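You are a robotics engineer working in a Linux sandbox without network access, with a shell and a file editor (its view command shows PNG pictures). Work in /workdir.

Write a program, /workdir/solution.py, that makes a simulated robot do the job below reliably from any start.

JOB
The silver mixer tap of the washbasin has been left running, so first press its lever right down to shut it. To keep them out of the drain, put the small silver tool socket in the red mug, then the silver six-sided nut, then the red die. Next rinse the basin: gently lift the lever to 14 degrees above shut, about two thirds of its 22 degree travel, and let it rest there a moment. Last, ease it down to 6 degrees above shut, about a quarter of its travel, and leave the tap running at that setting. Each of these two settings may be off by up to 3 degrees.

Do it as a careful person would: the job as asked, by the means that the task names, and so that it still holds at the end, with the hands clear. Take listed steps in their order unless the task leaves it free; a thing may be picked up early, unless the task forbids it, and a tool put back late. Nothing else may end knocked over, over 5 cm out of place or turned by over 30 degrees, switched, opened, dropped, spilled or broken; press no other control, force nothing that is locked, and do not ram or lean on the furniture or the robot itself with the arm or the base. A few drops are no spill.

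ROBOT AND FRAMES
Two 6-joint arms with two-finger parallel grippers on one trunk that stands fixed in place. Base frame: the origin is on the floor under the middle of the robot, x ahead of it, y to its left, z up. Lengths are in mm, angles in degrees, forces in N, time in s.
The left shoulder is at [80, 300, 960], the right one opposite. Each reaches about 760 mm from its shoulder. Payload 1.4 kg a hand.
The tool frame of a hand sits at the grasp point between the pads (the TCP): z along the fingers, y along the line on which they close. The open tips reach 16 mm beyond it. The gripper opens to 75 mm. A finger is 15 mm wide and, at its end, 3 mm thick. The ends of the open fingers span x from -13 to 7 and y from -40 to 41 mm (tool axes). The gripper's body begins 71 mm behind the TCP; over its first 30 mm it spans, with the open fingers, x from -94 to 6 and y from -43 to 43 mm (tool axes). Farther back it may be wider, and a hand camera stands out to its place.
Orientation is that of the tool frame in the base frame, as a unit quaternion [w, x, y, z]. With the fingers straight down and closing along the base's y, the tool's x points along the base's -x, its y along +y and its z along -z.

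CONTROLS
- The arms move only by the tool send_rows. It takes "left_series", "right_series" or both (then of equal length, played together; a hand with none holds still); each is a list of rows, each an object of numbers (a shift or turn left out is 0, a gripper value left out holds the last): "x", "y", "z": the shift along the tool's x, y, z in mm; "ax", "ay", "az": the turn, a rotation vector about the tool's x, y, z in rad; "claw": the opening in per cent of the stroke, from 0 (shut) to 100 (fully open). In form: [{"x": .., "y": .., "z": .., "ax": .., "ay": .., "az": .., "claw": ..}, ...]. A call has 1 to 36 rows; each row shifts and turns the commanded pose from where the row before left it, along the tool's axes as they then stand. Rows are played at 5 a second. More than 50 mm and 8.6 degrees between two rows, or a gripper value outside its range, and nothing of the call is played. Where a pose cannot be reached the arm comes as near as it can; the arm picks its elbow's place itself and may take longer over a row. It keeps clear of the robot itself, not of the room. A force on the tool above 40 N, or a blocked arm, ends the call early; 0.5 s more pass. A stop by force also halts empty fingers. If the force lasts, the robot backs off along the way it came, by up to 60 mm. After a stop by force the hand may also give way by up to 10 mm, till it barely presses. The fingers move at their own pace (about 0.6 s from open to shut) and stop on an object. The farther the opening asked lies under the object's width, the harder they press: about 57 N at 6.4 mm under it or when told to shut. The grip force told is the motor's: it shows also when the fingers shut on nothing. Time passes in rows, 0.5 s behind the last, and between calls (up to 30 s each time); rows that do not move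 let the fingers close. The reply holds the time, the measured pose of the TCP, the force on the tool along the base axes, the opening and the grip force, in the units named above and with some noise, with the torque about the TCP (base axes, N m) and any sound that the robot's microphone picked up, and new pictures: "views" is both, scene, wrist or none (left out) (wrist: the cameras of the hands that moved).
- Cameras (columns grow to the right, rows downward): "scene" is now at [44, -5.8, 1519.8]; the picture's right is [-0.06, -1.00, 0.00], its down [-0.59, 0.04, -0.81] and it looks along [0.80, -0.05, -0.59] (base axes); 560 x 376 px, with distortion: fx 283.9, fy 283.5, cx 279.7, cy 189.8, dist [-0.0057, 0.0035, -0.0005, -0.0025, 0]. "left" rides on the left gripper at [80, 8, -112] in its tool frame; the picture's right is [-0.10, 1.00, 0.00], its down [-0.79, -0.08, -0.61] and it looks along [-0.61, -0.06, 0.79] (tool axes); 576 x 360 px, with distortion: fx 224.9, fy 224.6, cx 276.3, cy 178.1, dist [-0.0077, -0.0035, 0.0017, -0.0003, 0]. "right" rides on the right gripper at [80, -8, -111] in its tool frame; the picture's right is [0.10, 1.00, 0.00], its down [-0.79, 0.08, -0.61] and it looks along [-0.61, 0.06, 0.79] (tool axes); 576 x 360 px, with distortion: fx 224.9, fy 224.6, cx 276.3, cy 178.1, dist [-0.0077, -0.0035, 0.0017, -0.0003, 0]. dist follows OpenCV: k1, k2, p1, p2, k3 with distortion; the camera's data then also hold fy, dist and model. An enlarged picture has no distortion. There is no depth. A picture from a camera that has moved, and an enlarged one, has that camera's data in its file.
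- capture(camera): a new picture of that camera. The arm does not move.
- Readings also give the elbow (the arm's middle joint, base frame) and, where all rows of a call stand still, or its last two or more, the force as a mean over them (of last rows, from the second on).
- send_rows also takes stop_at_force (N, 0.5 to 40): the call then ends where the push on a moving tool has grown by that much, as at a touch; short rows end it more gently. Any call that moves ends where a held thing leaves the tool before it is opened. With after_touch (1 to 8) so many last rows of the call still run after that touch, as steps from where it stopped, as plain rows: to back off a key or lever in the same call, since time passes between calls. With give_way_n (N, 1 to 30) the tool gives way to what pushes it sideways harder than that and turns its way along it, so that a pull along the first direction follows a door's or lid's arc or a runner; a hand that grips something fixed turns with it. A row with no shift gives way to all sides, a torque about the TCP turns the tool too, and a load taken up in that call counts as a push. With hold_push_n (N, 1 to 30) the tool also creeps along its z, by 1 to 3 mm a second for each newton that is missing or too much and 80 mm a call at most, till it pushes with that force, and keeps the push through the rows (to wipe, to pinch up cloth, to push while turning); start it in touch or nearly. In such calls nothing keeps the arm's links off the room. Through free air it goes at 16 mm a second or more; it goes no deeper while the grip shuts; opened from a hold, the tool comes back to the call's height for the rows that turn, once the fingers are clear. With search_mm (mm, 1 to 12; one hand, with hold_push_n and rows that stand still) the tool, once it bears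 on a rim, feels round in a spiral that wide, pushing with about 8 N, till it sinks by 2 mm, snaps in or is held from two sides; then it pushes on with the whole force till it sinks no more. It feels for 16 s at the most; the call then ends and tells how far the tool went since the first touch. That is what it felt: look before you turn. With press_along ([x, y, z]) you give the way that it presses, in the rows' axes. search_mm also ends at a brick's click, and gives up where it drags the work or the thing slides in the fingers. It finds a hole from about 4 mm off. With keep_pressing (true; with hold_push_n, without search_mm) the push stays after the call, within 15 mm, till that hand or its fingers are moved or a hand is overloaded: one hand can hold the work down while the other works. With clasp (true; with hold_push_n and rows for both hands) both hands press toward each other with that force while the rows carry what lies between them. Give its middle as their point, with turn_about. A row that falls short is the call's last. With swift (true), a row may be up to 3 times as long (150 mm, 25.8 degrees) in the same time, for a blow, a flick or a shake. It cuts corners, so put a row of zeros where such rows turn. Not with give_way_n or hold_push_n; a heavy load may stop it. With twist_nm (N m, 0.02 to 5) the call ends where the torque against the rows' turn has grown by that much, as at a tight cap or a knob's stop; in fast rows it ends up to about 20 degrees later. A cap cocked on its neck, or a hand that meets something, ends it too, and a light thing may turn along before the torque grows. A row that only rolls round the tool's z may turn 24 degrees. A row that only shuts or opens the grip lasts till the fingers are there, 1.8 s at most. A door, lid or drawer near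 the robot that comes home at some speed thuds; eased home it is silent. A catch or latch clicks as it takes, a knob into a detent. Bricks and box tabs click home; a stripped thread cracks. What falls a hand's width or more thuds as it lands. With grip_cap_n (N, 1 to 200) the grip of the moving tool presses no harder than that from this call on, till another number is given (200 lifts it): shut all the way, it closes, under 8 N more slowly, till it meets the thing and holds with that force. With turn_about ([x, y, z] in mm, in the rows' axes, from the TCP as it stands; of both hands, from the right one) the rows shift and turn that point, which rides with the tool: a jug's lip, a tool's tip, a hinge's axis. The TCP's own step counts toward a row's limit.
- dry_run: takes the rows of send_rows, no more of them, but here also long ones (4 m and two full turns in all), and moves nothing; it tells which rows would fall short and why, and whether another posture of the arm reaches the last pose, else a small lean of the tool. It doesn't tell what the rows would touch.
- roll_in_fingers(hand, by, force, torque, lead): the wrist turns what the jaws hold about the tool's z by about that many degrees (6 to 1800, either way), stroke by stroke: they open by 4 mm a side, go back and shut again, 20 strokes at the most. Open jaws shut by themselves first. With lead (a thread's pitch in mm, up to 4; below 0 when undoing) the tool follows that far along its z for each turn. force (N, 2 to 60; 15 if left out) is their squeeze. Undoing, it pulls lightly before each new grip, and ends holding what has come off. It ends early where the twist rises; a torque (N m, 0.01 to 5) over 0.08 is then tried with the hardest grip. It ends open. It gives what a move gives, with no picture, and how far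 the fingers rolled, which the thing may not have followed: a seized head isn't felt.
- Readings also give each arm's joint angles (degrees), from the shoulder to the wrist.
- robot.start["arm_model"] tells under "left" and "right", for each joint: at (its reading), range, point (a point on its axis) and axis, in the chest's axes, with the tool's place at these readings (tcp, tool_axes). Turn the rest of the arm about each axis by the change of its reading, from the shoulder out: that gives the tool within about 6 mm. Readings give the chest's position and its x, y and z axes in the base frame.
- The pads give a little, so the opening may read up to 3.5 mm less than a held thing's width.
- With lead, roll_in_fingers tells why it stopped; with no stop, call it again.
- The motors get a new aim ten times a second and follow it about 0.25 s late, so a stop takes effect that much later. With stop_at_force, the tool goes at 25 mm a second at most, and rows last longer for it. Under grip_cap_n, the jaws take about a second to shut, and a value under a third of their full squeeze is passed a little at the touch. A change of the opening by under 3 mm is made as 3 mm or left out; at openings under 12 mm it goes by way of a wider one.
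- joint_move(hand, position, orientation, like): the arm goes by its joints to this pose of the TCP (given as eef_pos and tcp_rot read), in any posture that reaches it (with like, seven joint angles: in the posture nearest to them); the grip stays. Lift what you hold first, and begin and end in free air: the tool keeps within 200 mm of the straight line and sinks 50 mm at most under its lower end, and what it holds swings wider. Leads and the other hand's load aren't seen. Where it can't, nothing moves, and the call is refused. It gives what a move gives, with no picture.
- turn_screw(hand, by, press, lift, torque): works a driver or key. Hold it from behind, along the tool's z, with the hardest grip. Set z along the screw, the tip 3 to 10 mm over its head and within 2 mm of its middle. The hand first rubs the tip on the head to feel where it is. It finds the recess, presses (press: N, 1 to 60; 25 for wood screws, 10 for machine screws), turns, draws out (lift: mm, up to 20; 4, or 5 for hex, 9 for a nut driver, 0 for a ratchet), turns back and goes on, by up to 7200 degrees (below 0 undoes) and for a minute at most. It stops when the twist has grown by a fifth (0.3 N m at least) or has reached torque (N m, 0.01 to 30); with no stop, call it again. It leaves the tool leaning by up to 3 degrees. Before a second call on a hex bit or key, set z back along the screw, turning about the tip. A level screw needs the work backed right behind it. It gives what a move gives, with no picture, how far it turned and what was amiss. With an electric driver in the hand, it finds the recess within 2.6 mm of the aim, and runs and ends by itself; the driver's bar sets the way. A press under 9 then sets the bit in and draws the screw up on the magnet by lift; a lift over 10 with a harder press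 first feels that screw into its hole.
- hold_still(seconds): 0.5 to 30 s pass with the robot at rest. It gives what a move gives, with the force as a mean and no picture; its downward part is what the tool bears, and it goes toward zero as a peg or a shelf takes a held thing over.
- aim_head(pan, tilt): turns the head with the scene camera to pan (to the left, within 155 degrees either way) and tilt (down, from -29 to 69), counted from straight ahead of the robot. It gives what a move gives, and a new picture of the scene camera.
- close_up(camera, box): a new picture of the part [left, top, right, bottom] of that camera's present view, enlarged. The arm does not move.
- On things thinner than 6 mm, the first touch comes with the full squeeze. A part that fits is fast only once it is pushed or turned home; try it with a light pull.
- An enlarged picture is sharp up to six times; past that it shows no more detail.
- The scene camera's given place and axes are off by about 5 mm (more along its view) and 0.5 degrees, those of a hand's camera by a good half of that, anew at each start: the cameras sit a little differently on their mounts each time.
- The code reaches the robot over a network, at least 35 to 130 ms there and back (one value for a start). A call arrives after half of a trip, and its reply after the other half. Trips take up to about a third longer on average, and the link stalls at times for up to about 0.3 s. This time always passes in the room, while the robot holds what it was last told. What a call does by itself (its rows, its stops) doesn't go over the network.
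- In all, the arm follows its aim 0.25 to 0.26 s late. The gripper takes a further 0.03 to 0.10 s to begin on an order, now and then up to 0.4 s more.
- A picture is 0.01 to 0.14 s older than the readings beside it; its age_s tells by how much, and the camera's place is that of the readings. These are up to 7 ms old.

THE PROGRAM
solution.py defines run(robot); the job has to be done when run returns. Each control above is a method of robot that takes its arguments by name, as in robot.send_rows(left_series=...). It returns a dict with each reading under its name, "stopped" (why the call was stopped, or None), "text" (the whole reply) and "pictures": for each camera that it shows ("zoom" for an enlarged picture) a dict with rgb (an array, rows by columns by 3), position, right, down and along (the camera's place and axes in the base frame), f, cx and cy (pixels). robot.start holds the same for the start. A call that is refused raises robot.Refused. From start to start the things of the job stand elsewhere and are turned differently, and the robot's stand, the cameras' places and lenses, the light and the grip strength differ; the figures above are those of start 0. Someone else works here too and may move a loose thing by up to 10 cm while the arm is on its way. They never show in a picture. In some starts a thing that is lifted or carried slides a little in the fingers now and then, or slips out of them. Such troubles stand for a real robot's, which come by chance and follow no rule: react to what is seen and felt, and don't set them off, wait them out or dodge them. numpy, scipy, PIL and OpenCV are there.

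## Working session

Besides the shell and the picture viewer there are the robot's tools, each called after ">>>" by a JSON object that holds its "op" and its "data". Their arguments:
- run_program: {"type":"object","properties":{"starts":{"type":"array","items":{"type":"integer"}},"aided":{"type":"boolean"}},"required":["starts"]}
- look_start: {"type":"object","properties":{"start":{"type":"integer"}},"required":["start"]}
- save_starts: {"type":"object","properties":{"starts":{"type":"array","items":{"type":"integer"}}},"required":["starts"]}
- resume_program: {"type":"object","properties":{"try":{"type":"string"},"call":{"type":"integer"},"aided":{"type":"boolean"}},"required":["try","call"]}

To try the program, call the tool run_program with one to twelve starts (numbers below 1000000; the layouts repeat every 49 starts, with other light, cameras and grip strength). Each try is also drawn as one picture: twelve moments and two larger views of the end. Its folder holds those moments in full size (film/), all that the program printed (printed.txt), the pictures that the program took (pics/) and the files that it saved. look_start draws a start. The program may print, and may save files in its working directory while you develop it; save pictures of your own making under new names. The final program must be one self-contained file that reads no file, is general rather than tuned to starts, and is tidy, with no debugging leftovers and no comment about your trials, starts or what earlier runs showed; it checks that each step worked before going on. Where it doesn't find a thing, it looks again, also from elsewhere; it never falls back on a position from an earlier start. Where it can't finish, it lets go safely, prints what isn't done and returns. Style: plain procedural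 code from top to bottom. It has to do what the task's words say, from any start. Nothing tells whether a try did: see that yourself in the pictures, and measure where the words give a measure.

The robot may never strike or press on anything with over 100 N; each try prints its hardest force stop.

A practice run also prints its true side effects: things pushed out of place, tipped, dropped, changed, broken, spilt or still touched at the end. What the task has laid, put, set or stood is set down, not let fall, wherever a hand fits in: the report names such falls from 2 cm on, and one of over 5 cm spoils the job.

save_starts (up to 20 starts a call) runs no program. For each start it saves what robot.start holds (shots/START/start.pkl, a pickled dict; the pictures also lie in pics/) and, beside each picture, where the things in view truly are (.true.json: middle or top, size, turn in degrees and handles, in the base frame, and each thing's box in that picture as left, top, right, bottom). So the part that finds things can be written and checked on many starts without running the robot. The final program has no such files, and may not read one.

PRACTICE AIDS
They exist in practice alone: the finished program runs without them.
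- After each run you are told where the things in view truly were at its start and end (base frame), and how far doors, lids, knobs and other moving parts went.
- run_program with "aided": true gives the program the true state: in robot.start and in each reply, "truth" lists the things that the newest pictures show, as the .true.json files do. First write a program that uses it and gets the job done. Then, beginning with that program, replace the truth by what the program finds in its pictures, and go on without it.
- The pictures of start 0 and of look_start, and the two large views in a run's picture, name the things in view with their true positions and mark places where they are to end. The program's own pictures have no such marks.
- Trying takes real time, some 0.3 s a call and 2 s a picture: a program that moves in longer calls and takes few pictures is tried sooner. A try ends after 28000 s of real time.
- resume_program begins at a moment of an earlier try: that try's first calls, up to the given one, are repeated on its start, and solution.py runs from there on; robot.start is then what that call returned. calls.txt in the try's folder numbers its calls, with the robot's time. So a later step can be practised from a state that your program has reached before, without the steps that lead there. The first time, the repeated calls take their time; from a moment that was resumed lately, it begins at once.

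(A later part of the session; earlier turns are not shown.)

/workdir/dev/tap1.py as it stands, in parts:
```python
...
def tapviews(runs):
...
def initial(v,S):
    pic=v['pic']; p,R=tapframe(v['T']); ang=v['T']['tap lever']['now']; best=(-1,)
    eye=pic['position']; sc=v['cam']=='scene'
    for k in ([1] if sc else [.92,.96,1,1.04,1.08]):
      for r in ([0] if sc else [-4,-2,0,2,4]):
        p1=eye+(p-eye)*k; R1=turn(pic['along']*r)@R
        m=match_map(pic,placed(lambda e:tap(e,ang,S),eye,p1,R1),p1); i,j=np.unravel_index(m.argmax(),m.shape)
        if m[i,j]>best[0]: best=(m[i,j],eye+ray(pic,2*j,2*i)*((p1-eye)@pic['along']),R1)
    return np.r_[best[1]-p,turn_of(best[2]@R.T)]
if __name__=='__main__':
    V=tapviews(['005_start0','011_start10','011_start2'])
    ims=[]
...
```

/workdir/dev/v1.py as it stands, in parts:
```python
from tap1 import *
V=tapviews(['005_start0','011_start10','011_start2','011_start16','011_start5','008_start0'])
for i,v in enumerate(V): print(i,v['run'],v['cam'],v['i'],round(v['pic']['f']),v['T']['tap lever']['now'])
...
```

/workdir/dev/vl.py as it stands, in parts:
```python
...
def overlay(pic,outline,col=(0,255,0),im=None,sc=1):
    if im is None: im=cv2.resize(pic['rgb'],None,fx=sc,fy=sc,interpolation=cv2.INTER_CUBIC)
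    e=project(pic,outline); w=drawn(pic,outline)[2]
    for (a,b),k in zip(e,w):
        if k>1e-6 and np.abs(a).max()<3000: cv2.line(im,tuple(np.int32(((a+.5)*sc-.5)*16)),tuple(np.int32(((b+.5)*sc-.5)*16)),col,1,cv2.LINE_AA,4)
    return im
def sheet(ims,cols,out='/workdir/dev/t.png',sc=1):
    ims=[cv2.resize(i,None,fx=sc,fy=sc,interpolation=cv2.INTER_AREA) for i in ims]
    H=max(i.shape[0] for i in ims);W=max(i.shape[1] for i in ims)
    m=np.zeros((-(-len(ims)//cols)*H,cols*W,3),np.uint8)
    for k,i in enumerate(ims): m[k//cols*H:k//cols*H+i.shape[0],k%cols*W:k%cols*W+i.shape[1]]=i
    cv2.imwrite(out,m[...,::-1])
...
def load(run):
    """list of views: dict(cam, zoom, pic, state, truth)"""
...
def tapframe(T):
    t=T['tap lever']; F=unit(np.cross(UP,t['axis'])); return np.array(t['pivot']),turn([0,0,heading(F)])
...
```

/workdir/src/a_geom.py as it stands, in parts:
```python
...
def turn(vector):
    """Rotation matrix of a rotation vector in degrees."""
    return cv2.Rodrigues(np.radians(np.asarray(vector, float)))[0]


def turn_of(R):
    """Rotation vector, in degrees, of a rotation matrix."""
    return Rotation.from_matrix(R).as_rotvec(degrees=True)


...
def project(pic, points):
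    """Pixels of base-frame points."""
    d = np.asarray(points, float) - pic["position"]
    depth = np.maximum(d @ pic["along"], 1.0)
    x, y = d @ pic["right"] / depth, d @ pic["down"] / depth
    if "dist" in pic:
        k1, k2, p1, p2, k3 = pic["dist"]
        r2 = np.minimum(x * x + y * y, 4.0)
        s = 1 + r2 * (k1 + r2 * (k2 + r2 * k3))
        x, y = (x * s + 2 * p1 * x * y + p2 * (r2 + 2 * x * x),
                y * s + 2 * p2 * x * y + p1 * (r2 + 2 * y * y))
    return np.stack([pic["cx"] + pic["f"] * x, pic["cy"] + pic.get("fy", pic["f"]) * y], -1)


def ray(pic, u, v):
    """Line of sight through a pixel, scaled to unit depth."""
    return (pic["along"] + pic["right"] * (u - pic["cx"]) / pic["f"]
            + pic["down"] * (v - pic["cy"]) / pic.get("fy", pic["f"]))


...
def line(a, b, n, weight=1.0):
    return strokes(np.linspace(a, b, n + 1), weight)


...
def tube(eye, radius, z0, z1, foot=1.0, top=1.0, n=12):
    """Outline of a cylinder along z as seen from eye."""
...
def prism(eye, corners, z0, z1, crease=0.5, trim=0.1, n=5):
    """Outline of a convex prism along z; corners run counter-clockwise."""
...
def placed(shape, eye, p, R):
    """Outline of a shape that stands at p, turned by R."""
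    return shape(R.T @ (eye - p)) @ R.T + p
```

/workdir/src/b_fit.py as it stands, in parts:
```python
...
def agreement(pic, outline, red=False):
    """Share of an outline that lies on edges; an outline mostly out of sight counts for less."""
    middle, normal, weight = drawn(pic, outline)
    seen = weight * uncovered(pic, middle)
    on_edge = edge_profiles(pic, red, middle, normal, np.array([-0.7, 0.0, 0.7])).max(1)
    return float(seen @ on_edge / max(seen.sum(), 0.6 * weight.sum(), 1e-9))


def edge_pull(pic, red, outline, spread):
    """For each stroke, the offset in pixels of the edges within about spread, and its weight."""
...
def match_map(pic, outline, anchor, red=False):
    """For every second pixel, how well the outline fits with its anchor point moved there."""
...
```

View /workdir/dev/t.png

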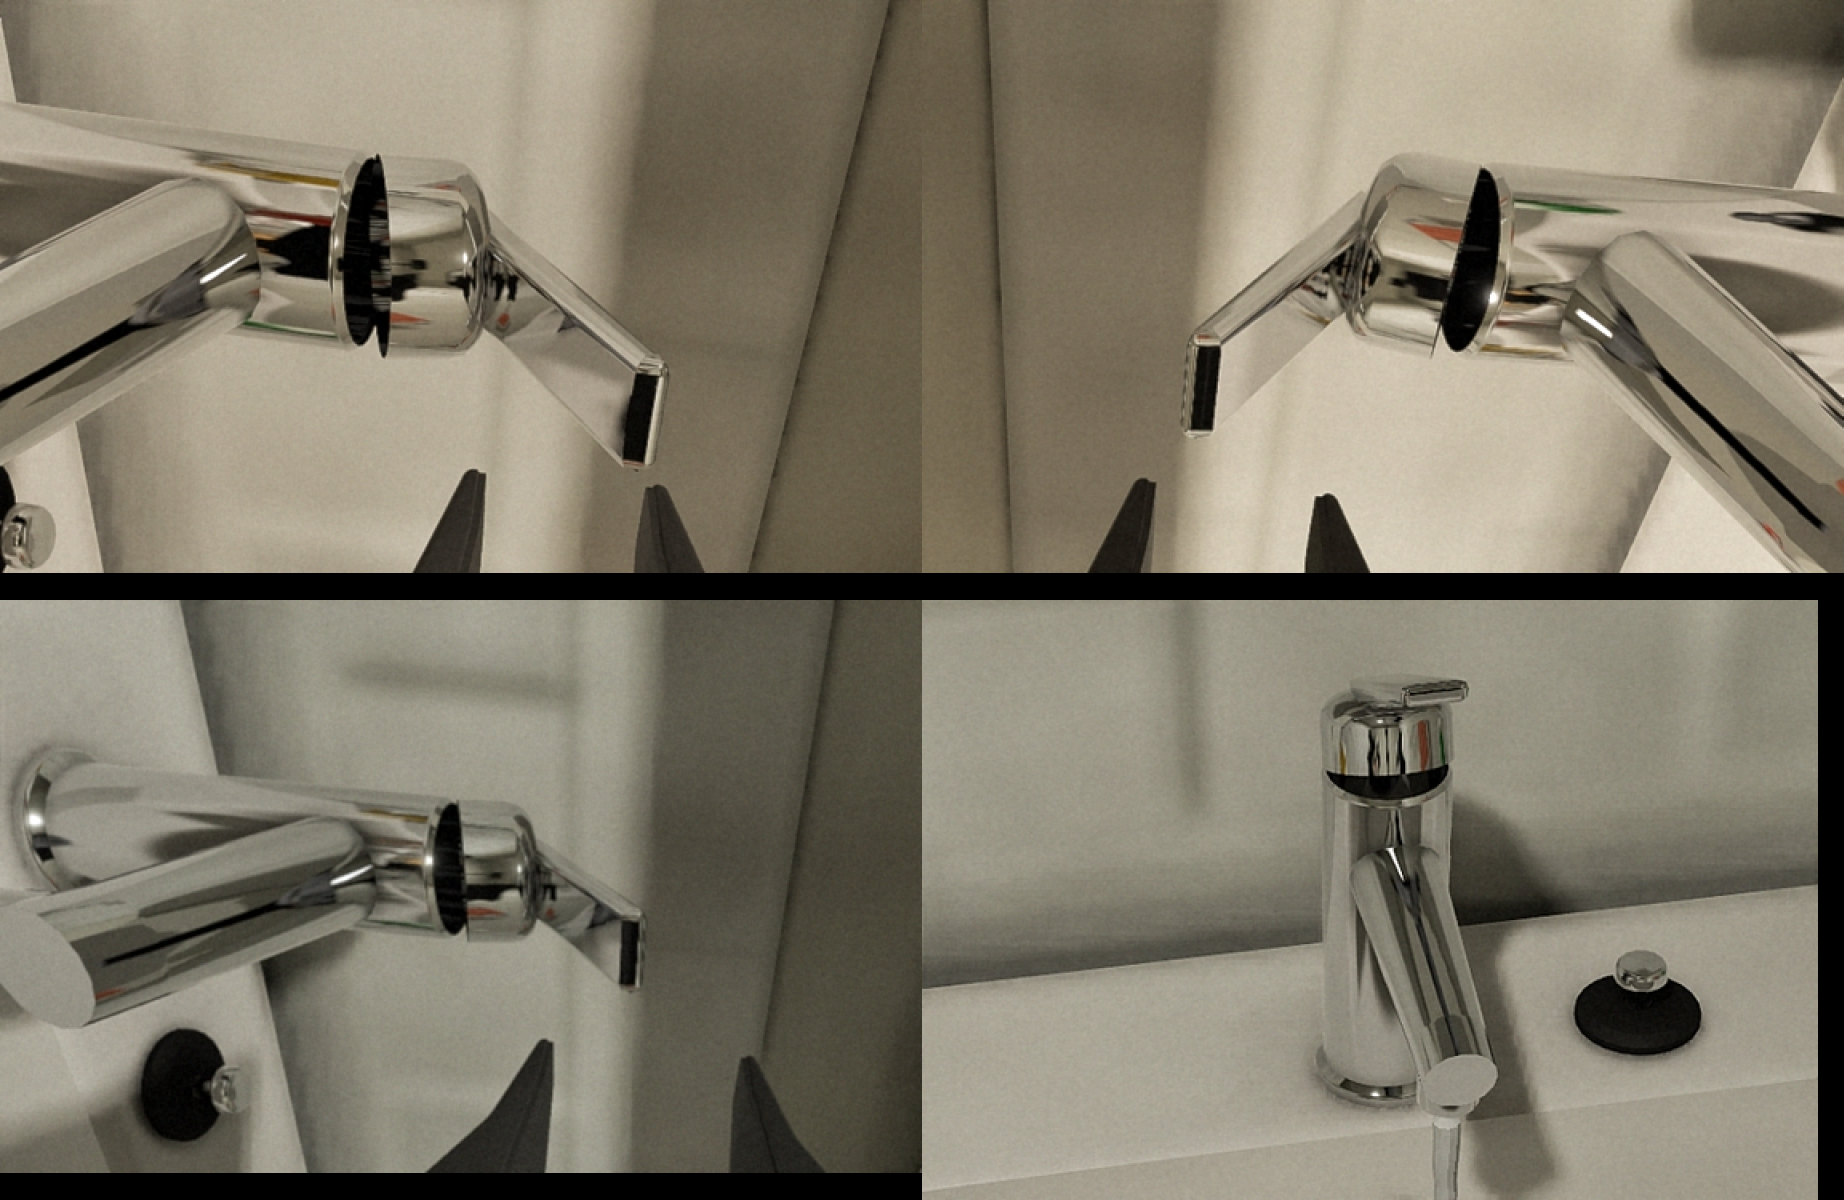

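```bash
cd /workdir/dev && cat >> ../src/a_geom.py <<'E'


def screened(outline, eye, a, b, radius):
    """The outline without the strokes that a rod from a to b hides from eye."""
    middle = outline.mean(1)
    sight, rod = middle - eye, np.asarray(b, float) - a
    across = sight - np.outer(sight @ rod / (rod @ rod), rod)
    t = np.minimum(across @ (a - eye) / np.maximum((across * across).sum(1), 1e-9), 1.0)
    nearest = eye + sight * t[:, None] - a
    s = nearest @ rod / (rod @ rod)
    hidden = (np.linalg.norm(nearest - np.outer(s, rod), axis=1) < radius) & (s > 0) & (s < 1)
    return np.where(hidden[:, None, None], middle[:, None], outline)
E
cat > tap2.py <<'E'
from tap1 import tapviews
from vl import *
S0=dict(rb=23.5,zb=-4,rb2=21.5,zb2=-2,rc=23.5,zc0=1,zc1=17,lw=11,lt=3,l1=92,lz=17,ls=8,rs=14,sz=-30,sa=12,sl=128,rf=27)
def tap(eye,angle,S):
    I=np.eye(3); Z=np.zeros(3)
    foot=np.array([0,0,S['sz']]); Rs=turn([0,90+S['sa'],0]); end=foot+Rs[:,2]*S['sl']
    body=np.concatenate([tube(eye,S['rb'],-126,S['zb'],0,0,16),tube(eye,S['rf'],-135,-131,1,0,8),tube(eye,S['rb2'],S['zb2']-.1,S['zb2'],1,0,8)])
    spout=placed(lambda e:tube(e,S['rs'],22,S['sl'],0,1,12),eye,foot,Rs)
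    def lever(e):
        blade=placed(lambda e2:prism(e2,[(0,-S['lw']),(S['l1'],-S['lw']),(S['l1'],S['lw']),(0,S['lw'])],-S['lt'],S['lt'],n=8,trim=.03),e,np.array([0,0,S['lz']]),turn([0,-S['ls'],0]))
        return np.concatenate([tube(e,S['rc'],S['zc0'],S['zc1'],1,0,8),screened(blade,e,Z,np.array([0,0,30.]),S['rc'])])
    return np.concatenate([screened(body,eye,foot,end,S['rs']+1),screened(spout,eye,np.array([0,0,-135.]),Z,S['rb']),placed(lever,eye,Z,turn([0,-angle,0]))])
def initial(v,S):
    pic=v['pic']; p,R=tapframe(v['T']); ang=v['T']['tap lever']['now']; best=(-1,)
    eye=pic['position']; sc=v['cam']=='scene'
    for k in ([1] if sc else [.92,.96,1,1.04,1.08,1.12]):
      for r in ([0] if sc else [-4,-2,0,2,4]):
        p1=eye+(p-eye)*k; R1=turn(pic['along']*r)@R
        m=match_map(pic,placed(lambda e:tap(e,ang,S),eye,p1,R1),p1); i,j=np.unravel_index(m.argmax(),m.shape)
        if m[i,j]>best[0]: best=(m[i,j],eye+ray(pic,2*j,2*i)*((p1-eye)@pic['along']),R1)
    return np.r_[best[1]-p,turn_of(best[2]@R.T)]
def outl(v,x,S):
    p,R=tapframe(v['T']); return placed(lambda e:tap(e,v['T']['tap lever']['now'],S),v['pic']['position'],p+x[:3],turn(x[3:])@R)
def bundle(V,outl,S,keys,spreads,doubt,sd=3.0,red=False):
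    for spread in spreads:
        n=len(keys); N=n+sum(len(v['x']) for v in V); A=np.zeros((N,N)); b=np.zeros(N); A[:n,:n]=np.eye(n)/sd**2; o=n
        for v in V:
            pic=v['pic']; x=v['x']; m,nr,off,w=edge_pull(pic,red,outl(v,x,S),spread)
            cols=[outl(v,x,{**S,k:S[k]+.02}) for k in keys]+[outl(v,x+.02*e,S) for e in np.eye(len(x))]
            J=np.array([((project(pic,c).mean(1)-m)*nr).sum(1) for c in cols]).T/.02
            w=w/(20*spread**2); idx=np.r_[:n,o:o+len(x)]
            A[np.ix_(idx,idx)]+=J.T@(J*w[:,None]); b[idx]+=J.T@(off*w)*1.3
            d=1/np.array(doubt(v),float)**2; A[o:o+len(x),o:o+len(x)]+=np.diag(d); b[o:o+len(x)]-=d*x; o+=len(x)
        s=np.linalg.solve(A,b); o=n
        for k,d in zip(keys,s): S[k]+=d
        for v in V: v['x']=v['x']+s[o:o+len(v['x'])]; o+=len(v['x'])
        print(spread,round(np.mean([agreement(v['pic'],outl(v,v['x'],S),red) for v in V]),3),{k:round(float(S[k]),1) for k in keys})
if __name__=='__main__':
    V=tapviews(['005_start0','011_start10','011_start2','011_start16','011_start5','011_start0','011_start3','011_start11','011_start12','008_start0','008_start10'])
    V=[v for v in V if v['cam']!='scene' or (v['run'][:3]=='011' and v['run']!='011_start16')]
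    print(len(V))
    S=dict(S0); doubt=lambda v:[6,6,6,.5,.5,.5] if v['cam']=='scene' else [15,15,15,4,4,4]
    for rep in range(2):
        for v in V:
            v['x']=fit([v['pic']],lambda x,pic:outl(v,x,S),initial(v,S),np.zeros(6),doubt(v),spreads=(4,3,2))[0]
        bundle(V,outl,S,list(S),(4,4,3,3,2,2,1.5,1.5,1,1),doubt)
    pickle.dump((S,[(v['run'],v['i'],v['x']) for v in V]),open('tapS.pkl','wb'))
    for v in V: print(v['run'],v['i'],v['cam'],v['x'],round(agreement(v['pic'],outl(v,v['x'],S)),2))
    sheet([overlay(v['pic'],outl(v,v['x'],S)) for v in V[:9]+V[-14::5]],3)
E
time python tap2.py
```

```text
46
4 0.325 {'rb': 22.2, 'zb': -4.0, 'rb2': 21.5, 'zb2': -4.0, 'rc': 22.3, 'zc0': -1.8, 'zc1': 17.0, 'lw': 10.3, 'lt': 2.8, 'l1': 87.5, 'lz': 15.2, 'ls': 8.4, 'rs': 13.5, 'sz': -32.8, 'sa': 10.3, 'sl': 125.9, 'rf': 26.6}
4 0.318 {'rb': 21.8, 'zb': -4.0, 'rb2': 21.6, 'zb2': -4.6, 'rc': 21.9, 'zc0': -2.8, 'zc1': 17.0, 'lw': 10.1, 'lt': 2.7, 'l1': 85.6, 'lz': 14.8, 'ls': 8.5, 'rs': 13.3, 'sz': -34.4, 'sa': 9.3, 'sl': 125.0, 'rf': 26.6}
3 0.326 {'rb': 21.8, 'zb': -4.0, 'rb2': 21.7, 'zb2': -4.8, 'rc': 21.9, 'zc0': -3.1, 'zc1': 17.0, 'lw': 10.1, 'lt': 2.6, 'l1': 85.1, 'lz': 14.8, 'ls': 8.6, 'rs': 13.3, 'sz': -35.4, 'sa': 8.9, 'sl': 124.5, 'rf': 26.9}
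3 0.331 {'rb': 21.8, 'zb': -4.0, 'rb2': 21.8, 'zb2': -5.0, 'rc': 21.9, 'zc0': -3.3, 'zc1': 17.0, 'lw': 10.0, 'lt': 2.5, 'l1': 84.9, 'lz': 14.8, 'ls': 8.6, 'rs': 13.3, 'sz': -36.1, 'sa': 8.4, 'sl': 124.3, 'rf': 27.2}
2 0.342 {'rb': 21.9, 'zb': -4.0, 'rb2': 21.9, 'zb2': -5.1, 'rc': 22.0, 'zc0': -3.3, 'zc1': 17.0, 'lw': 10.1, 'lt': 2.5, 'l1': 85.1, 'lz': 14.9, 'ls': 8.6, 'rs': 13.3, 'sz': -36.6, 'sa': 8.3, 'sl': 123.9, 'rf': 27.4}
2 0.349 {'rb': 22.0, 'zb': -4.0, 'rb2': 21.9, 'zb2': -5.2, 'rc': 22.0, 'zc0': -3.4, 'zc1': 17.0, 'lw': 10.2, 'lt': 2.5, 'l1': 85.3, 'lz': 14.8, 'ls': 8.6, 'rs': 13.3, 'sz': -37.0, 'sa': 8.1, 'sl': 123.7, 'rf': 27.6}
1.5 0.354 {'rb': 22.0, 'zb': -4.0, 'rb2': 21.9, 'zb2': -5.3, 'rc': 22.1, 'zc0': -3.4, 'zc1': 17.0, 'lw': 10.3, 'lt': 2.5, 'l1': 85.5, 'lz': 14.8, 'ls': 8.6, 'rs': 13.3, 'sz': -37.4, 'sa': 8.1, 'sl': 123.4, 'rf': 27.8}
1.5 0.358 {'rb': 22.1, 'zb': -4.0, 'rb2': 21.9, 'zb2': -5.4, 'rc': 22.1, 'zc0': -3.5, 'zc1': 17.0, 'lw': 10.4, 'lt': 2.4, 'l1': 85.7, 'lz': 14.7, 'ls': 8.6, 'rs': 13.3, 'sz': -37.6, 'sa': 8.1, 'sl': 123.2, 'rf': 28.0}
1 0.362 {'rb': 22.2, 'zb': -4.0, 'rb2': 21.8, 'zb2': -5.5, 'rc': 22.1, 'zc0': -3.5, 'zc1': 17.0, 'lw': 10.5, 'lt': 2.4, 'l1': 85.7, 'lz': 14.6, 'ls': 8.6, 'rs': 13.3, 'sz': -37.8, 'sa': 8.1, 'sl': 123.0, 'rf': 28.1}
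1 0.365 {'rb': 22.2, 'zb': -4.0, 'rb2': 21.8, 'zb2': -5.6, 'rc': 22.2, 'zc0': -3.5, 'zc1': 17.0, 'lw': 10.6, 'lt': 2.4, 'l1': 85.7, 'lz': 14.6, 'ls': 8.6, 'rs': 13.3, 'sz': -37.9, 'sa': 8.1, 'sl': 122.8, 'rf': 28.2}
4 0.365 {'rb': 21.6, 'zb': -4.0, 'rb2': 21.9, 'zb2': -5.7, 'rc': 21.7, 'zc0': -4.1, 'zc1': 17.0, 'lw': 10.0, 'lt': 2.2, 'l1': 84.0, 'lz': 14.0, 'ls': 10.0, 'rs': 13.2, 'sz': -39.0, 'sa': 7.1, 'sl': 120.9, 'rf': 28.2}
4 0.359 {'rb': 21.4, 'zb': -4.0, 'rb2': 22.0, 'zb2': -5.6, 'rc': 21.6, 'zc0': -4.3, 'zc1': 17.0, 'lw': 9.7, 'lt': 2.1, 'l1': 83.3, 'lz': 14.1, 'ls': 10.7, 'rs': 13.1, 'sz': -39.5, 'sa': 6.6, 'sl': 120.2, 'rf': 28.1}
3 0.369 {'rb': 21.4, 'zb': -4.0, 'rb2': 22.2, 'zb2': -5.5, 'rc': 21.7, 'zc0': -4.2, 'zc1': 17.0, 'lw': 9.5, 'lt': 2.0, 'l1': 83.1, 'lz': 14.2, 'ls': 11.1, 'rs': 13.1, 'sz': -39.9, 'sa': 6.5, 'sl': 119.3, 'rf': 28.2}
3 0.379 {'rb': 21.4, 'zb': -4.0, 'rb2': 22.3, 'zb2': -5.4, 'rc': 21.7, 'zc0': -4.1, 'zc1': 17.0, 'lw': 9.4, 'lt': 1.9, 'l1': 83.1, 'lz': 14.4, 'ls': 11.3, 'rs': 13.2, 'sz': -40.2, 'sa': 6.4, 'sl': 118.9, 'rf': 28.2}
2 0.392 {'rb': 21.6, 'zb': -4.0, 'rb2': 22.3, 'zb2': -5.4, 'rc': 21.8, 'zc0': -4.0, 'zc1': 17.0, 'lw': 9.3, 'lt': 1.9, 'l1': 83.5, 'lz': 14.6, 'ls': 11.3, 'rs': 13.2, 'sz': -40.4, 'sa': 6.5, 'sl': 118.5, 'rf': 28.3}
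2 0.401 {'rb': 21.6, 'zb': -4.0, 'rb2': 22.3, 'zb2': -5.4, 'rc': 21.8, 'zc0': -4.0, 'zc1': 17.0, 'lw': 9.2, 'lt': 1.8, 'l1': 83.8, 'lz': 14.8, 'ls': 11.3, 'rs': 13.3, 'sz': -40.4, 'sa': 6.6, 'sl': 118.2, 'rf': 28.3}
1.5 0.408 {'rb': 21.7, 'zb': -4.0, 'rb2': 22.2, 'zb2': -5.5, 'rc': 21.9, 'zc0': -3.9, 'zc1': 17.0, 'lw': 9.2, 'lt': 1.8, 'l1': 84.0, 'lz': 15.1, 'ls': 11.2, 'rs': 13.3, 'sz': -40.5, 'sa': 6.7, 'sl': 118.0, 'rf': 28.4}
1.5 0.413 {'rb': 21.7, 'zb': -4.0, 'rb2': 22.1, 'zb2': -5.6, 'rc': 21.9, 'zc0': -3.9, 'zc1': 17.0, 'lw': 9.2, 'lt': 1.7, 'l1': 84.2, 'lz': 15.2, 'ls': 11.1, 'rs': 13.4, 'sz': -40.6, 'sa': 6.8, 'sl': 117.8, 'rf': 28.4}
1 0.416 {'rb': 21.7, 'zb': -4.0, 'rb2': 22.0, 'zb2': -5.6, 'rc': 22.0, 'zc0': -3.9, 'zc1': 17.0, 'lw': 9.2, 'lt': 1.7, 'l1': 84.2, 'lz': 15.4, 'ls': 11.0, 'rs': 13.4, 'sz': -40.5, 'sa': 6.9, 'sl': 117.7, 'rf': 28.4}
1 0.419 {'rb': 21.8, 'zb': -4.0, 'rb2': 22.0, 'zb2': -5.6, 'rc': 22.0, 'zc0': -3.8, 'zc1': 17.0, 'lw': 9.2, 'lt': 1.7, 'l1': 84.3, 'lz': 15.5, 'ls': 11.0, 'rs': 13.4, 'sz': -40.5, 'sa': 7.0, 'sl': 117.7, 'rf': 28.4}
005_start0 23 right [17.9 11.1 13.1  0.8 -0.2 -0.3] 0.33
005_start0 27 right [ 2.6  3.2 13.1  2.9 -3.5  0.5] 0.26
005_start0 31 right [-4.9 -1.4  1.   0.7 -0.9  2.1] 0.47
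005_start0 36 right [-2.   4.8  1.1  0.3 -0.8  1.3] 0.56
011_start10 9 scene [-0.7 -8.4  3.1 -0.1 -0.   0.1] 0.48
011_start10 39 right [-6.6 -2.3 -4.9 -2.4 -2.7 -0.3] 0.41
011_start10 41 right [ 0.9 -0.9 -7.9 -1.9 -0.9 -0.8] 0.45
011_start2 9 scene [-4.1  3.5 -7.1  0.1  0.1 -0.1] 0.57
011_start2 39 right [-1.8  1.1  0.9 -2.1  0.4  1.5] 0.5
011_start2 41 right [-4.2  1.6  1.7 -2.5  0.4  1.9] 0.49
011_start16 39 right [-3.4 -9.9 25.5  1.9 -3.9  0.2] 0.51
011_start16 41 right [  0.2 -20.4  20.   -2.5  -0.6   2. ] 0.3
011_start5 9 scene [-6.2 -9.  -7.4 -0.   0.   0.1] 0.58
011_start5 39 right [-4.6  1.9 -9.1 -1.6 -2.4  1.4] 0.42
011_start5 41 right [  7.2  -2.6 -11.7  -1.1   0.5   0.4] 0.43
011_start0 9 scene [ 0.7 -1.6  2.7  0.1 -0.2  0.2] 0.53
011_start0 39 right [-7.9  9.2  1.6  0.4 -0.9  0.9] 0.41
011_start0 41 right [-8.6  3.2  1.6 -0.3 -1.6  2.1] 0.41
011_start3 9 scene [-2.6 -1.7 -0.6 -0.   0.1  0.1] 0.39
011_start3 39 right [-4.4 12.7 -0.9 -0.9 -2.9  1.4] 0.39
011_start3 41 right [ 11.6  -5.1 -11.8   2.2  -0.    0.1] 0.35
011_start11 9 scene [-2.7  5.7 -7.1  0.3  0.   0.1] 0.49
011_start11 39 right [-4.7  3.9 -1.6 -2.2 -0.4  1.8] 0.43
011_start11 41 right [-6.6  1.5 -1.4 -2.5 -1.1  1.3] 0.43
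011_start12 9 scene [-8.6 -0.5 -6.2 -0.   0.   0. ] 0.54
011_start12 39 right [ 2.3  1.7  2.6  0.8 -0.3  2.4] 0.46
011_start12 41 right [-8.  -1.3  7.5  0.7 -2.5  2.1] 0.47
008_start0 6 right [-5.5 -1.7  0.9  0.6 -1.3  1.3] 0.52
008_start0 10 right [-2.9 -7.2  0.9 -0.2 -5.1  0.6] 0.37
008_start0 15 right [-14.5 -25.5  21.4   4.9   1.1   2.2] 0.22
008_start0 20 right [ 11.4 -13.1  -2.7   0.2  -3.5  -0.7] 0.37
008_start0 25 right [-7.7 -7.3 -1.9 -0.4 -4.2  2.8] 0.31
008_start0 28 right [-7.9 -6.2  2.2  0.1 -4.1  0.4] 0.34
008_start0 33 right [  2.3 -17.   30.7  -2.8   0.8   1.3] 0.34
008_start0 38 right [  3.2 -17.3  32.2  -2.5   0.9   1.2] 0.35
008_start0 43 right [ 13.7 -11.5  -4.1   1.3  -2.1  -0.8] 0.38
008_start0 47 right [-4.5 -5.4  1.6  0.2 -0.9  3.1] 0.44
008_start10 6 right [ 0.3 -4.7 -6.3 -1.1 -1.1 -1.6] 0.49
008_start10 10 right [-3.8 -1.5 -4.5 -1.9 -2.3 -1.1] 0.5
008_start10 15 right [ 1.4 -2.9 -7.4 -1.3 -0.8 -0.5] 0.4
008_start10 20 right [-1.1 -1.2 -8.5 -1.9 -2.1  3.1] 0.33
008_start10 25 right [-0.8 -1.1 -5.9 -1.7 -1.6  2. ] 0.37
008_start10 30 right [-6.9 -6.1 26.6 -5.6 -2.3  2.5] 0.3
008_start10 35 right [ 6.2 -9.2 25.6 -5.7 -0.9  1.3] 0.23
008_start10 40 right [ 0.7 -3.5 -3.6 -2.  -2.6 -0.9] 0.45
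008_start10 43 right [ 0.8 -2.5 -6.6 -1.5 -1.2 -0.7] 0.47
real	0m46.802s
user	0m46.100s
sys	0m0.369s
```

View /workdir/dev/t.png

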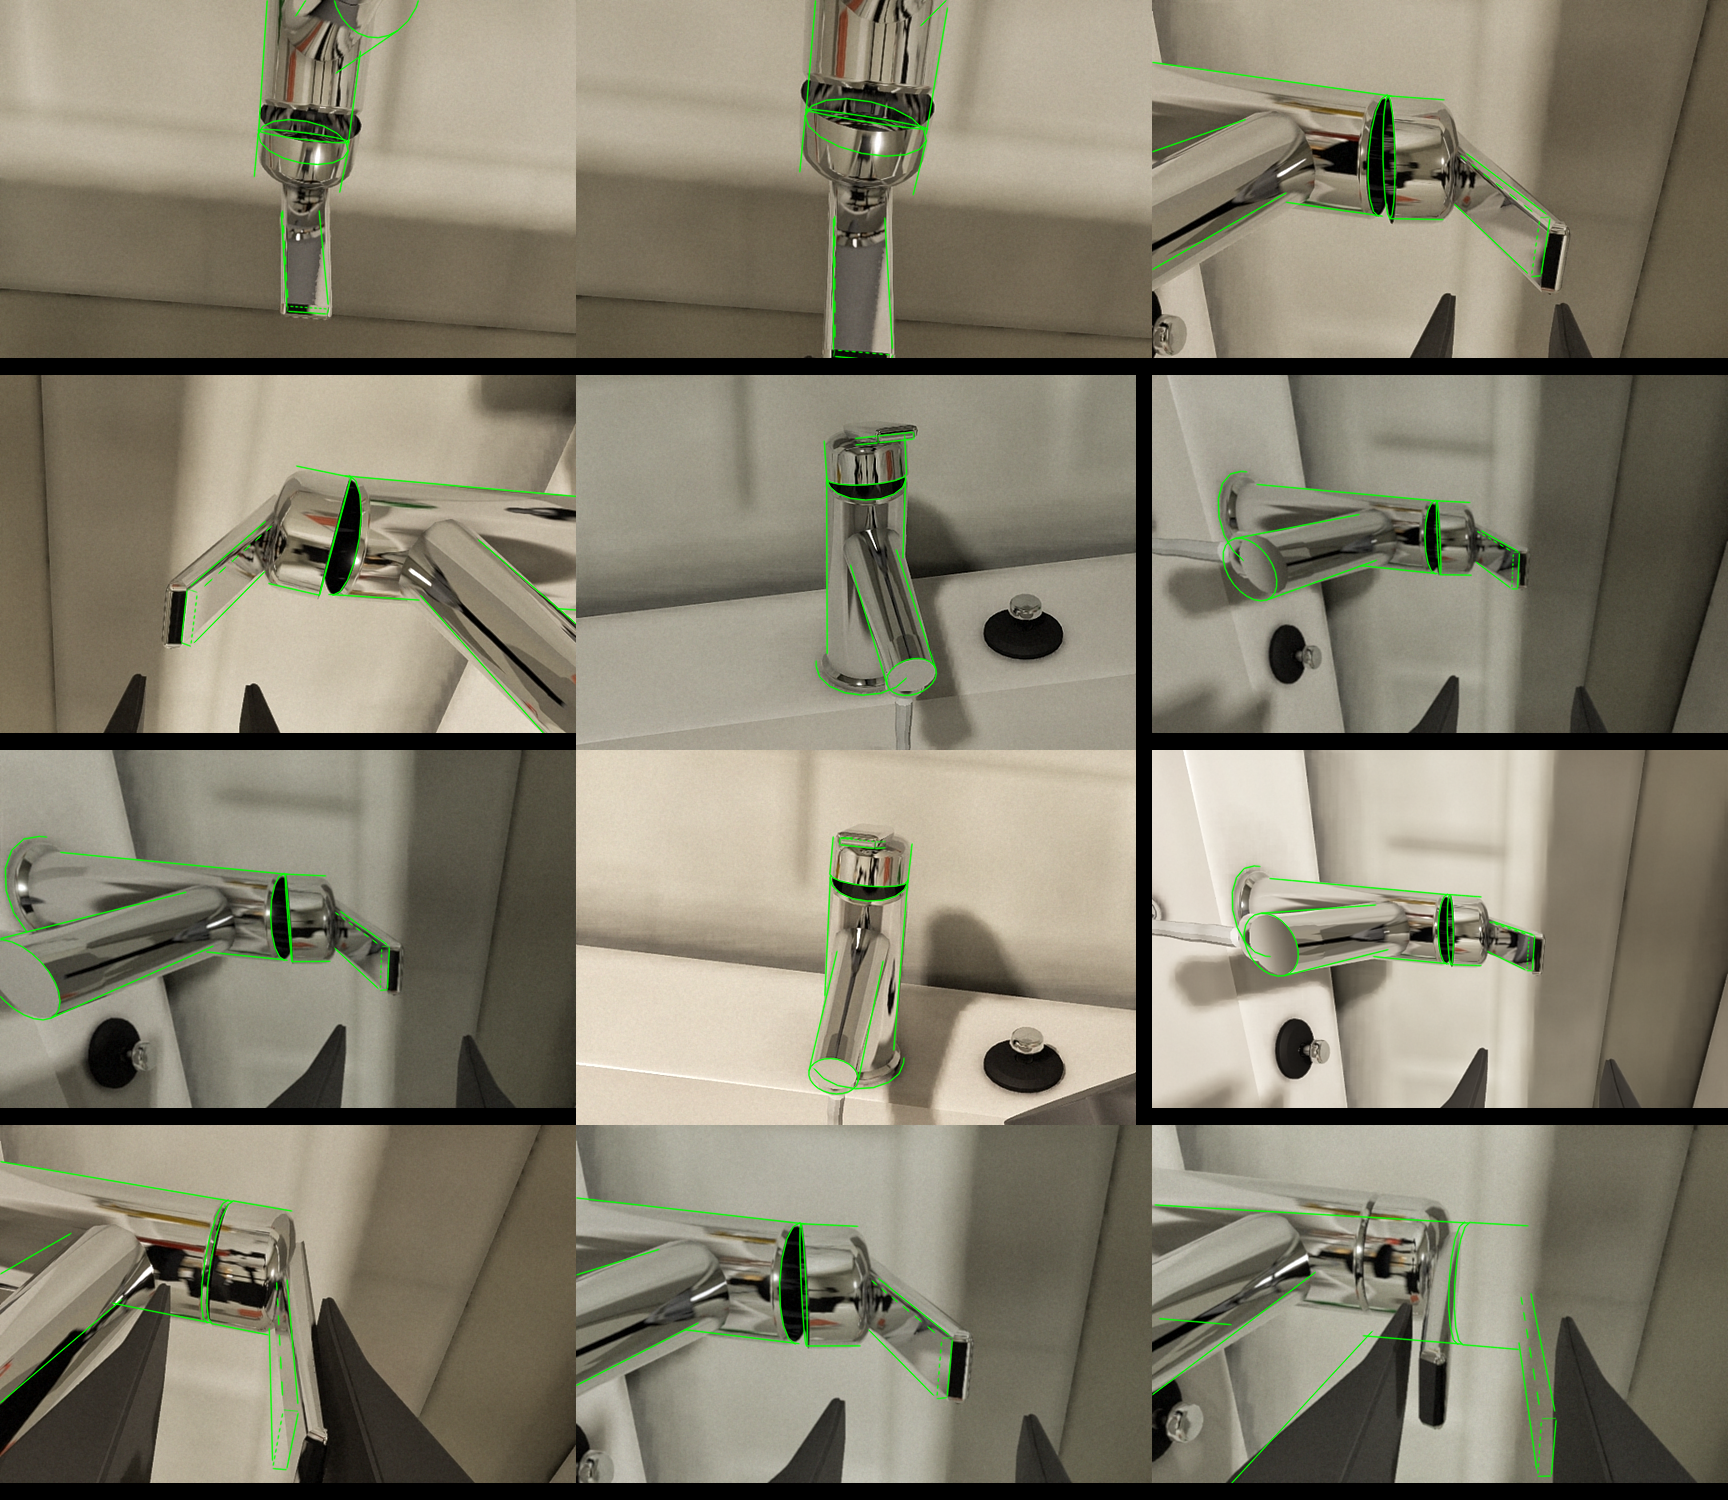

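```bash
cd /workdir/dev && cat > v2.py <<'E'
from tap2 import *
V=tapviews(['005_start0','008_start10','008_start0'])
D={(v['run'],v['i']):v for v in V}
ims=[]
for k,c in ((('005_start0',31),(370,200)),(('005_start0',36),(220,210)),(('008_start0',25),(300,260)),(('008_start10',25),(290,230))):
    im=D[k]['pic']['rgb']; l,t=c[0]-110,min(c[1]-100,im.shape[0]-200); im=cv2.resize(im[t:t+200,l:l+220],None,fx=4,fy=4,interpolation=cv2.INTER_CUBIC)
    im=np.uint8(255*(im/255.)**0.75)
    for u in range(-(-l//20)*20,l+220,20): cv2.putText(im,str(u),(int((u-l+.5)*4),12),0,.4,(255,0,0)); cv2.line(im,(int((u-l+.5)*4),0),(int((u-l+.5)*4),22),(255,0,0))
    for u in range(-(-t//20)*20,t+200,20): cv2.putText(im,str(u),(0,int((u-t+.5)*4)),0,.4,(255,0,0)); cv2.line(im,(0,int((u-t+.5)*4)),(30,int((u-t+.5)*4)),(255,0,0))
    ims.append(im); print(k,l,t,D[k]['T']['tap lever']['now'])
sheet(ims,2)
E
python v2.py
```

```text
('005_start0', 31) 260 100 20.0
('005_start0', 36) 110 110 20.0
('008_start0', 25) 190 158 -0.0
('008_start10', 25) 180 130 -0.0
```

View /workdir/dev/t.png

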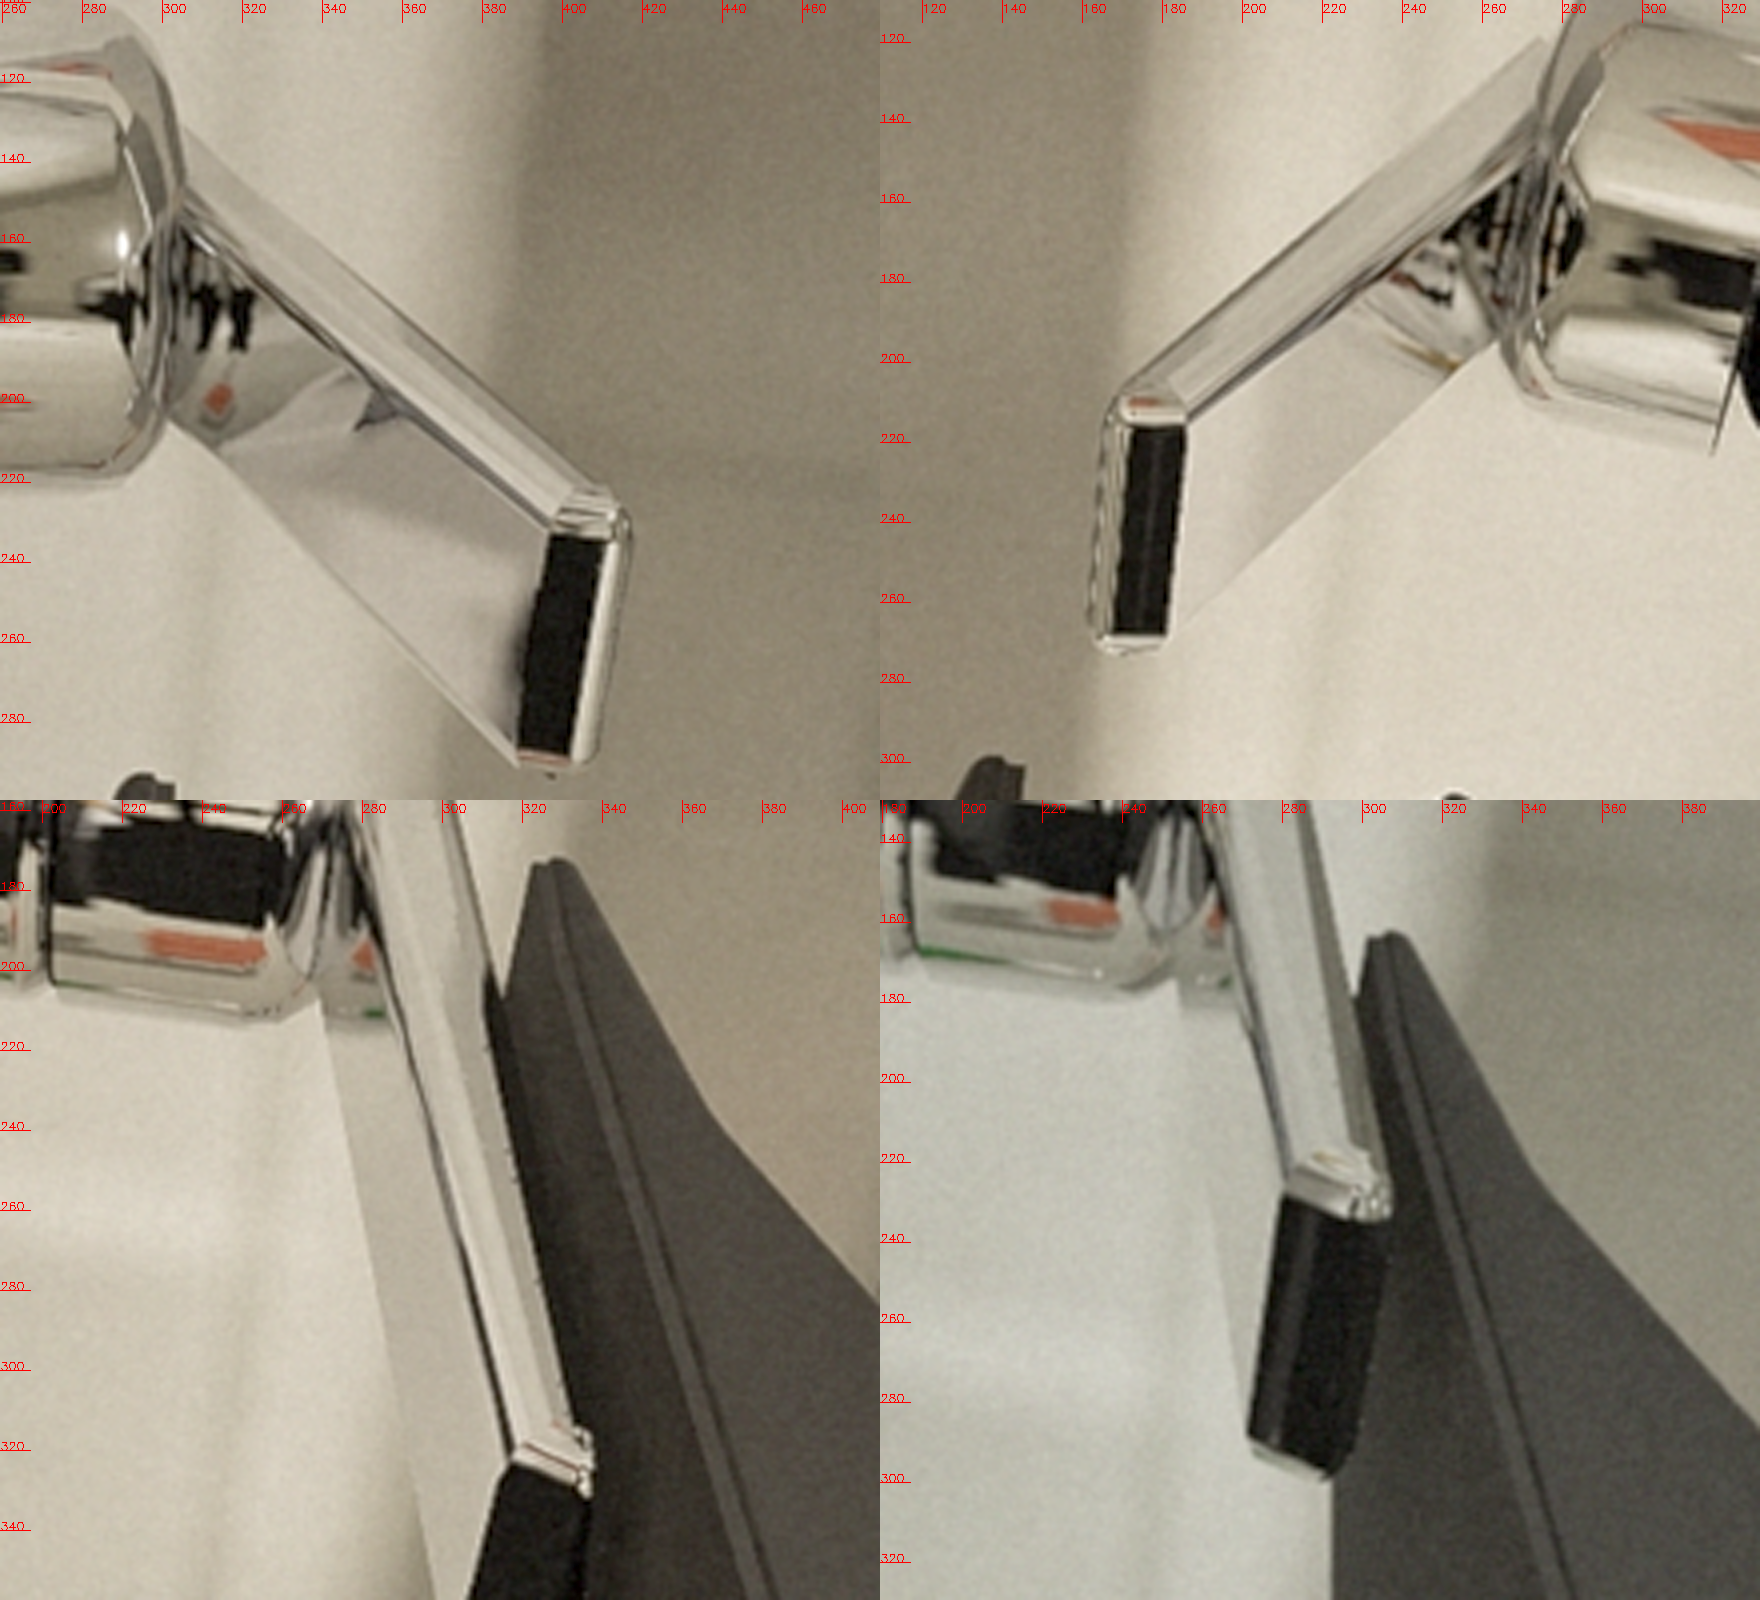

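```bash
cd /workdir/dev && cat > v3.py <<'E'
from tap2 import *
from scipy.optimize import least_squares
V=tapviews(['005_start0','008_start10','008_start0'])
D={(v['run'],v['i']):v for v in V}
S,X=pickle.load(open('tapS.pkl','rb')); X={(r,i):x for r,i,x in X}
def loc(k):
    v=D[k]; p,R=tapframe(v['T']); x=X[k]; R=turn(x[3:])@R@turn([0,-v['T']['tap lever']['now'],0]); p=p+x[:3]
    print(k,'eye',R.T@(v['pic']['position']-p))
    return lambda P:project(v['pic'],p+R@np.array(P))
a,b,c=loc(('005_start0',31)),loc(('005_start0',36)),loc(('008_start10',25))
def r(P):
    x,z,w,x2,z2=P
    return np.r_[a([x,w,z])-(397,233),a([x,-w,z])-(389,286),b([x,-w,z])-(186,215.5),b([x,w,z])-(181,268),
      a([x2,w,z2])-(409.5,234.5),a([x2,-w,z2])-(402,288),b([x2,-w,z2])-(171.5,216),b([x2,w,z2])-(167.5,267),
      c([x,w,z])-(280.5,228),c([x,-w,z])-(271.5,290.5)]
s=least_squares(r,[85,30,8,85,34]); print(s.x,s.fun)
def r(P):
    x,z,w=P
    return np.r_[a([x,w,z])-(305,151),a([x,-w,z])-(300,205),b([x,-w,z])-(273,140),b([x,w,z])-(264,193)]
s=least_squares(r,[20,20,8]); print(s.x,s.fun)
E
python v3.py
```

```text
('005_start0', 31) eye [247.7 -70.8 -30. ]
('005_start0', 36) eye [246.4  98.2  -4.6]
('008_start10', 25) eye [180.1 -81.8  34.3]
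[81.9 32.9 -8.7 87.9 35.8] [ -1.1 -15.7  -1.8 -12.8   2.1  -1.3   1.4  -2.6   2.9  -9.1   0.7  -6.    0.9   5.1  -0.    6.    0.3  13.1   0.8   6.6]
[ 18.8  18.7 -10.1] [ 0.6 -2.8  1.7 -2.   1.3  2.3  0.1  1.2]
```

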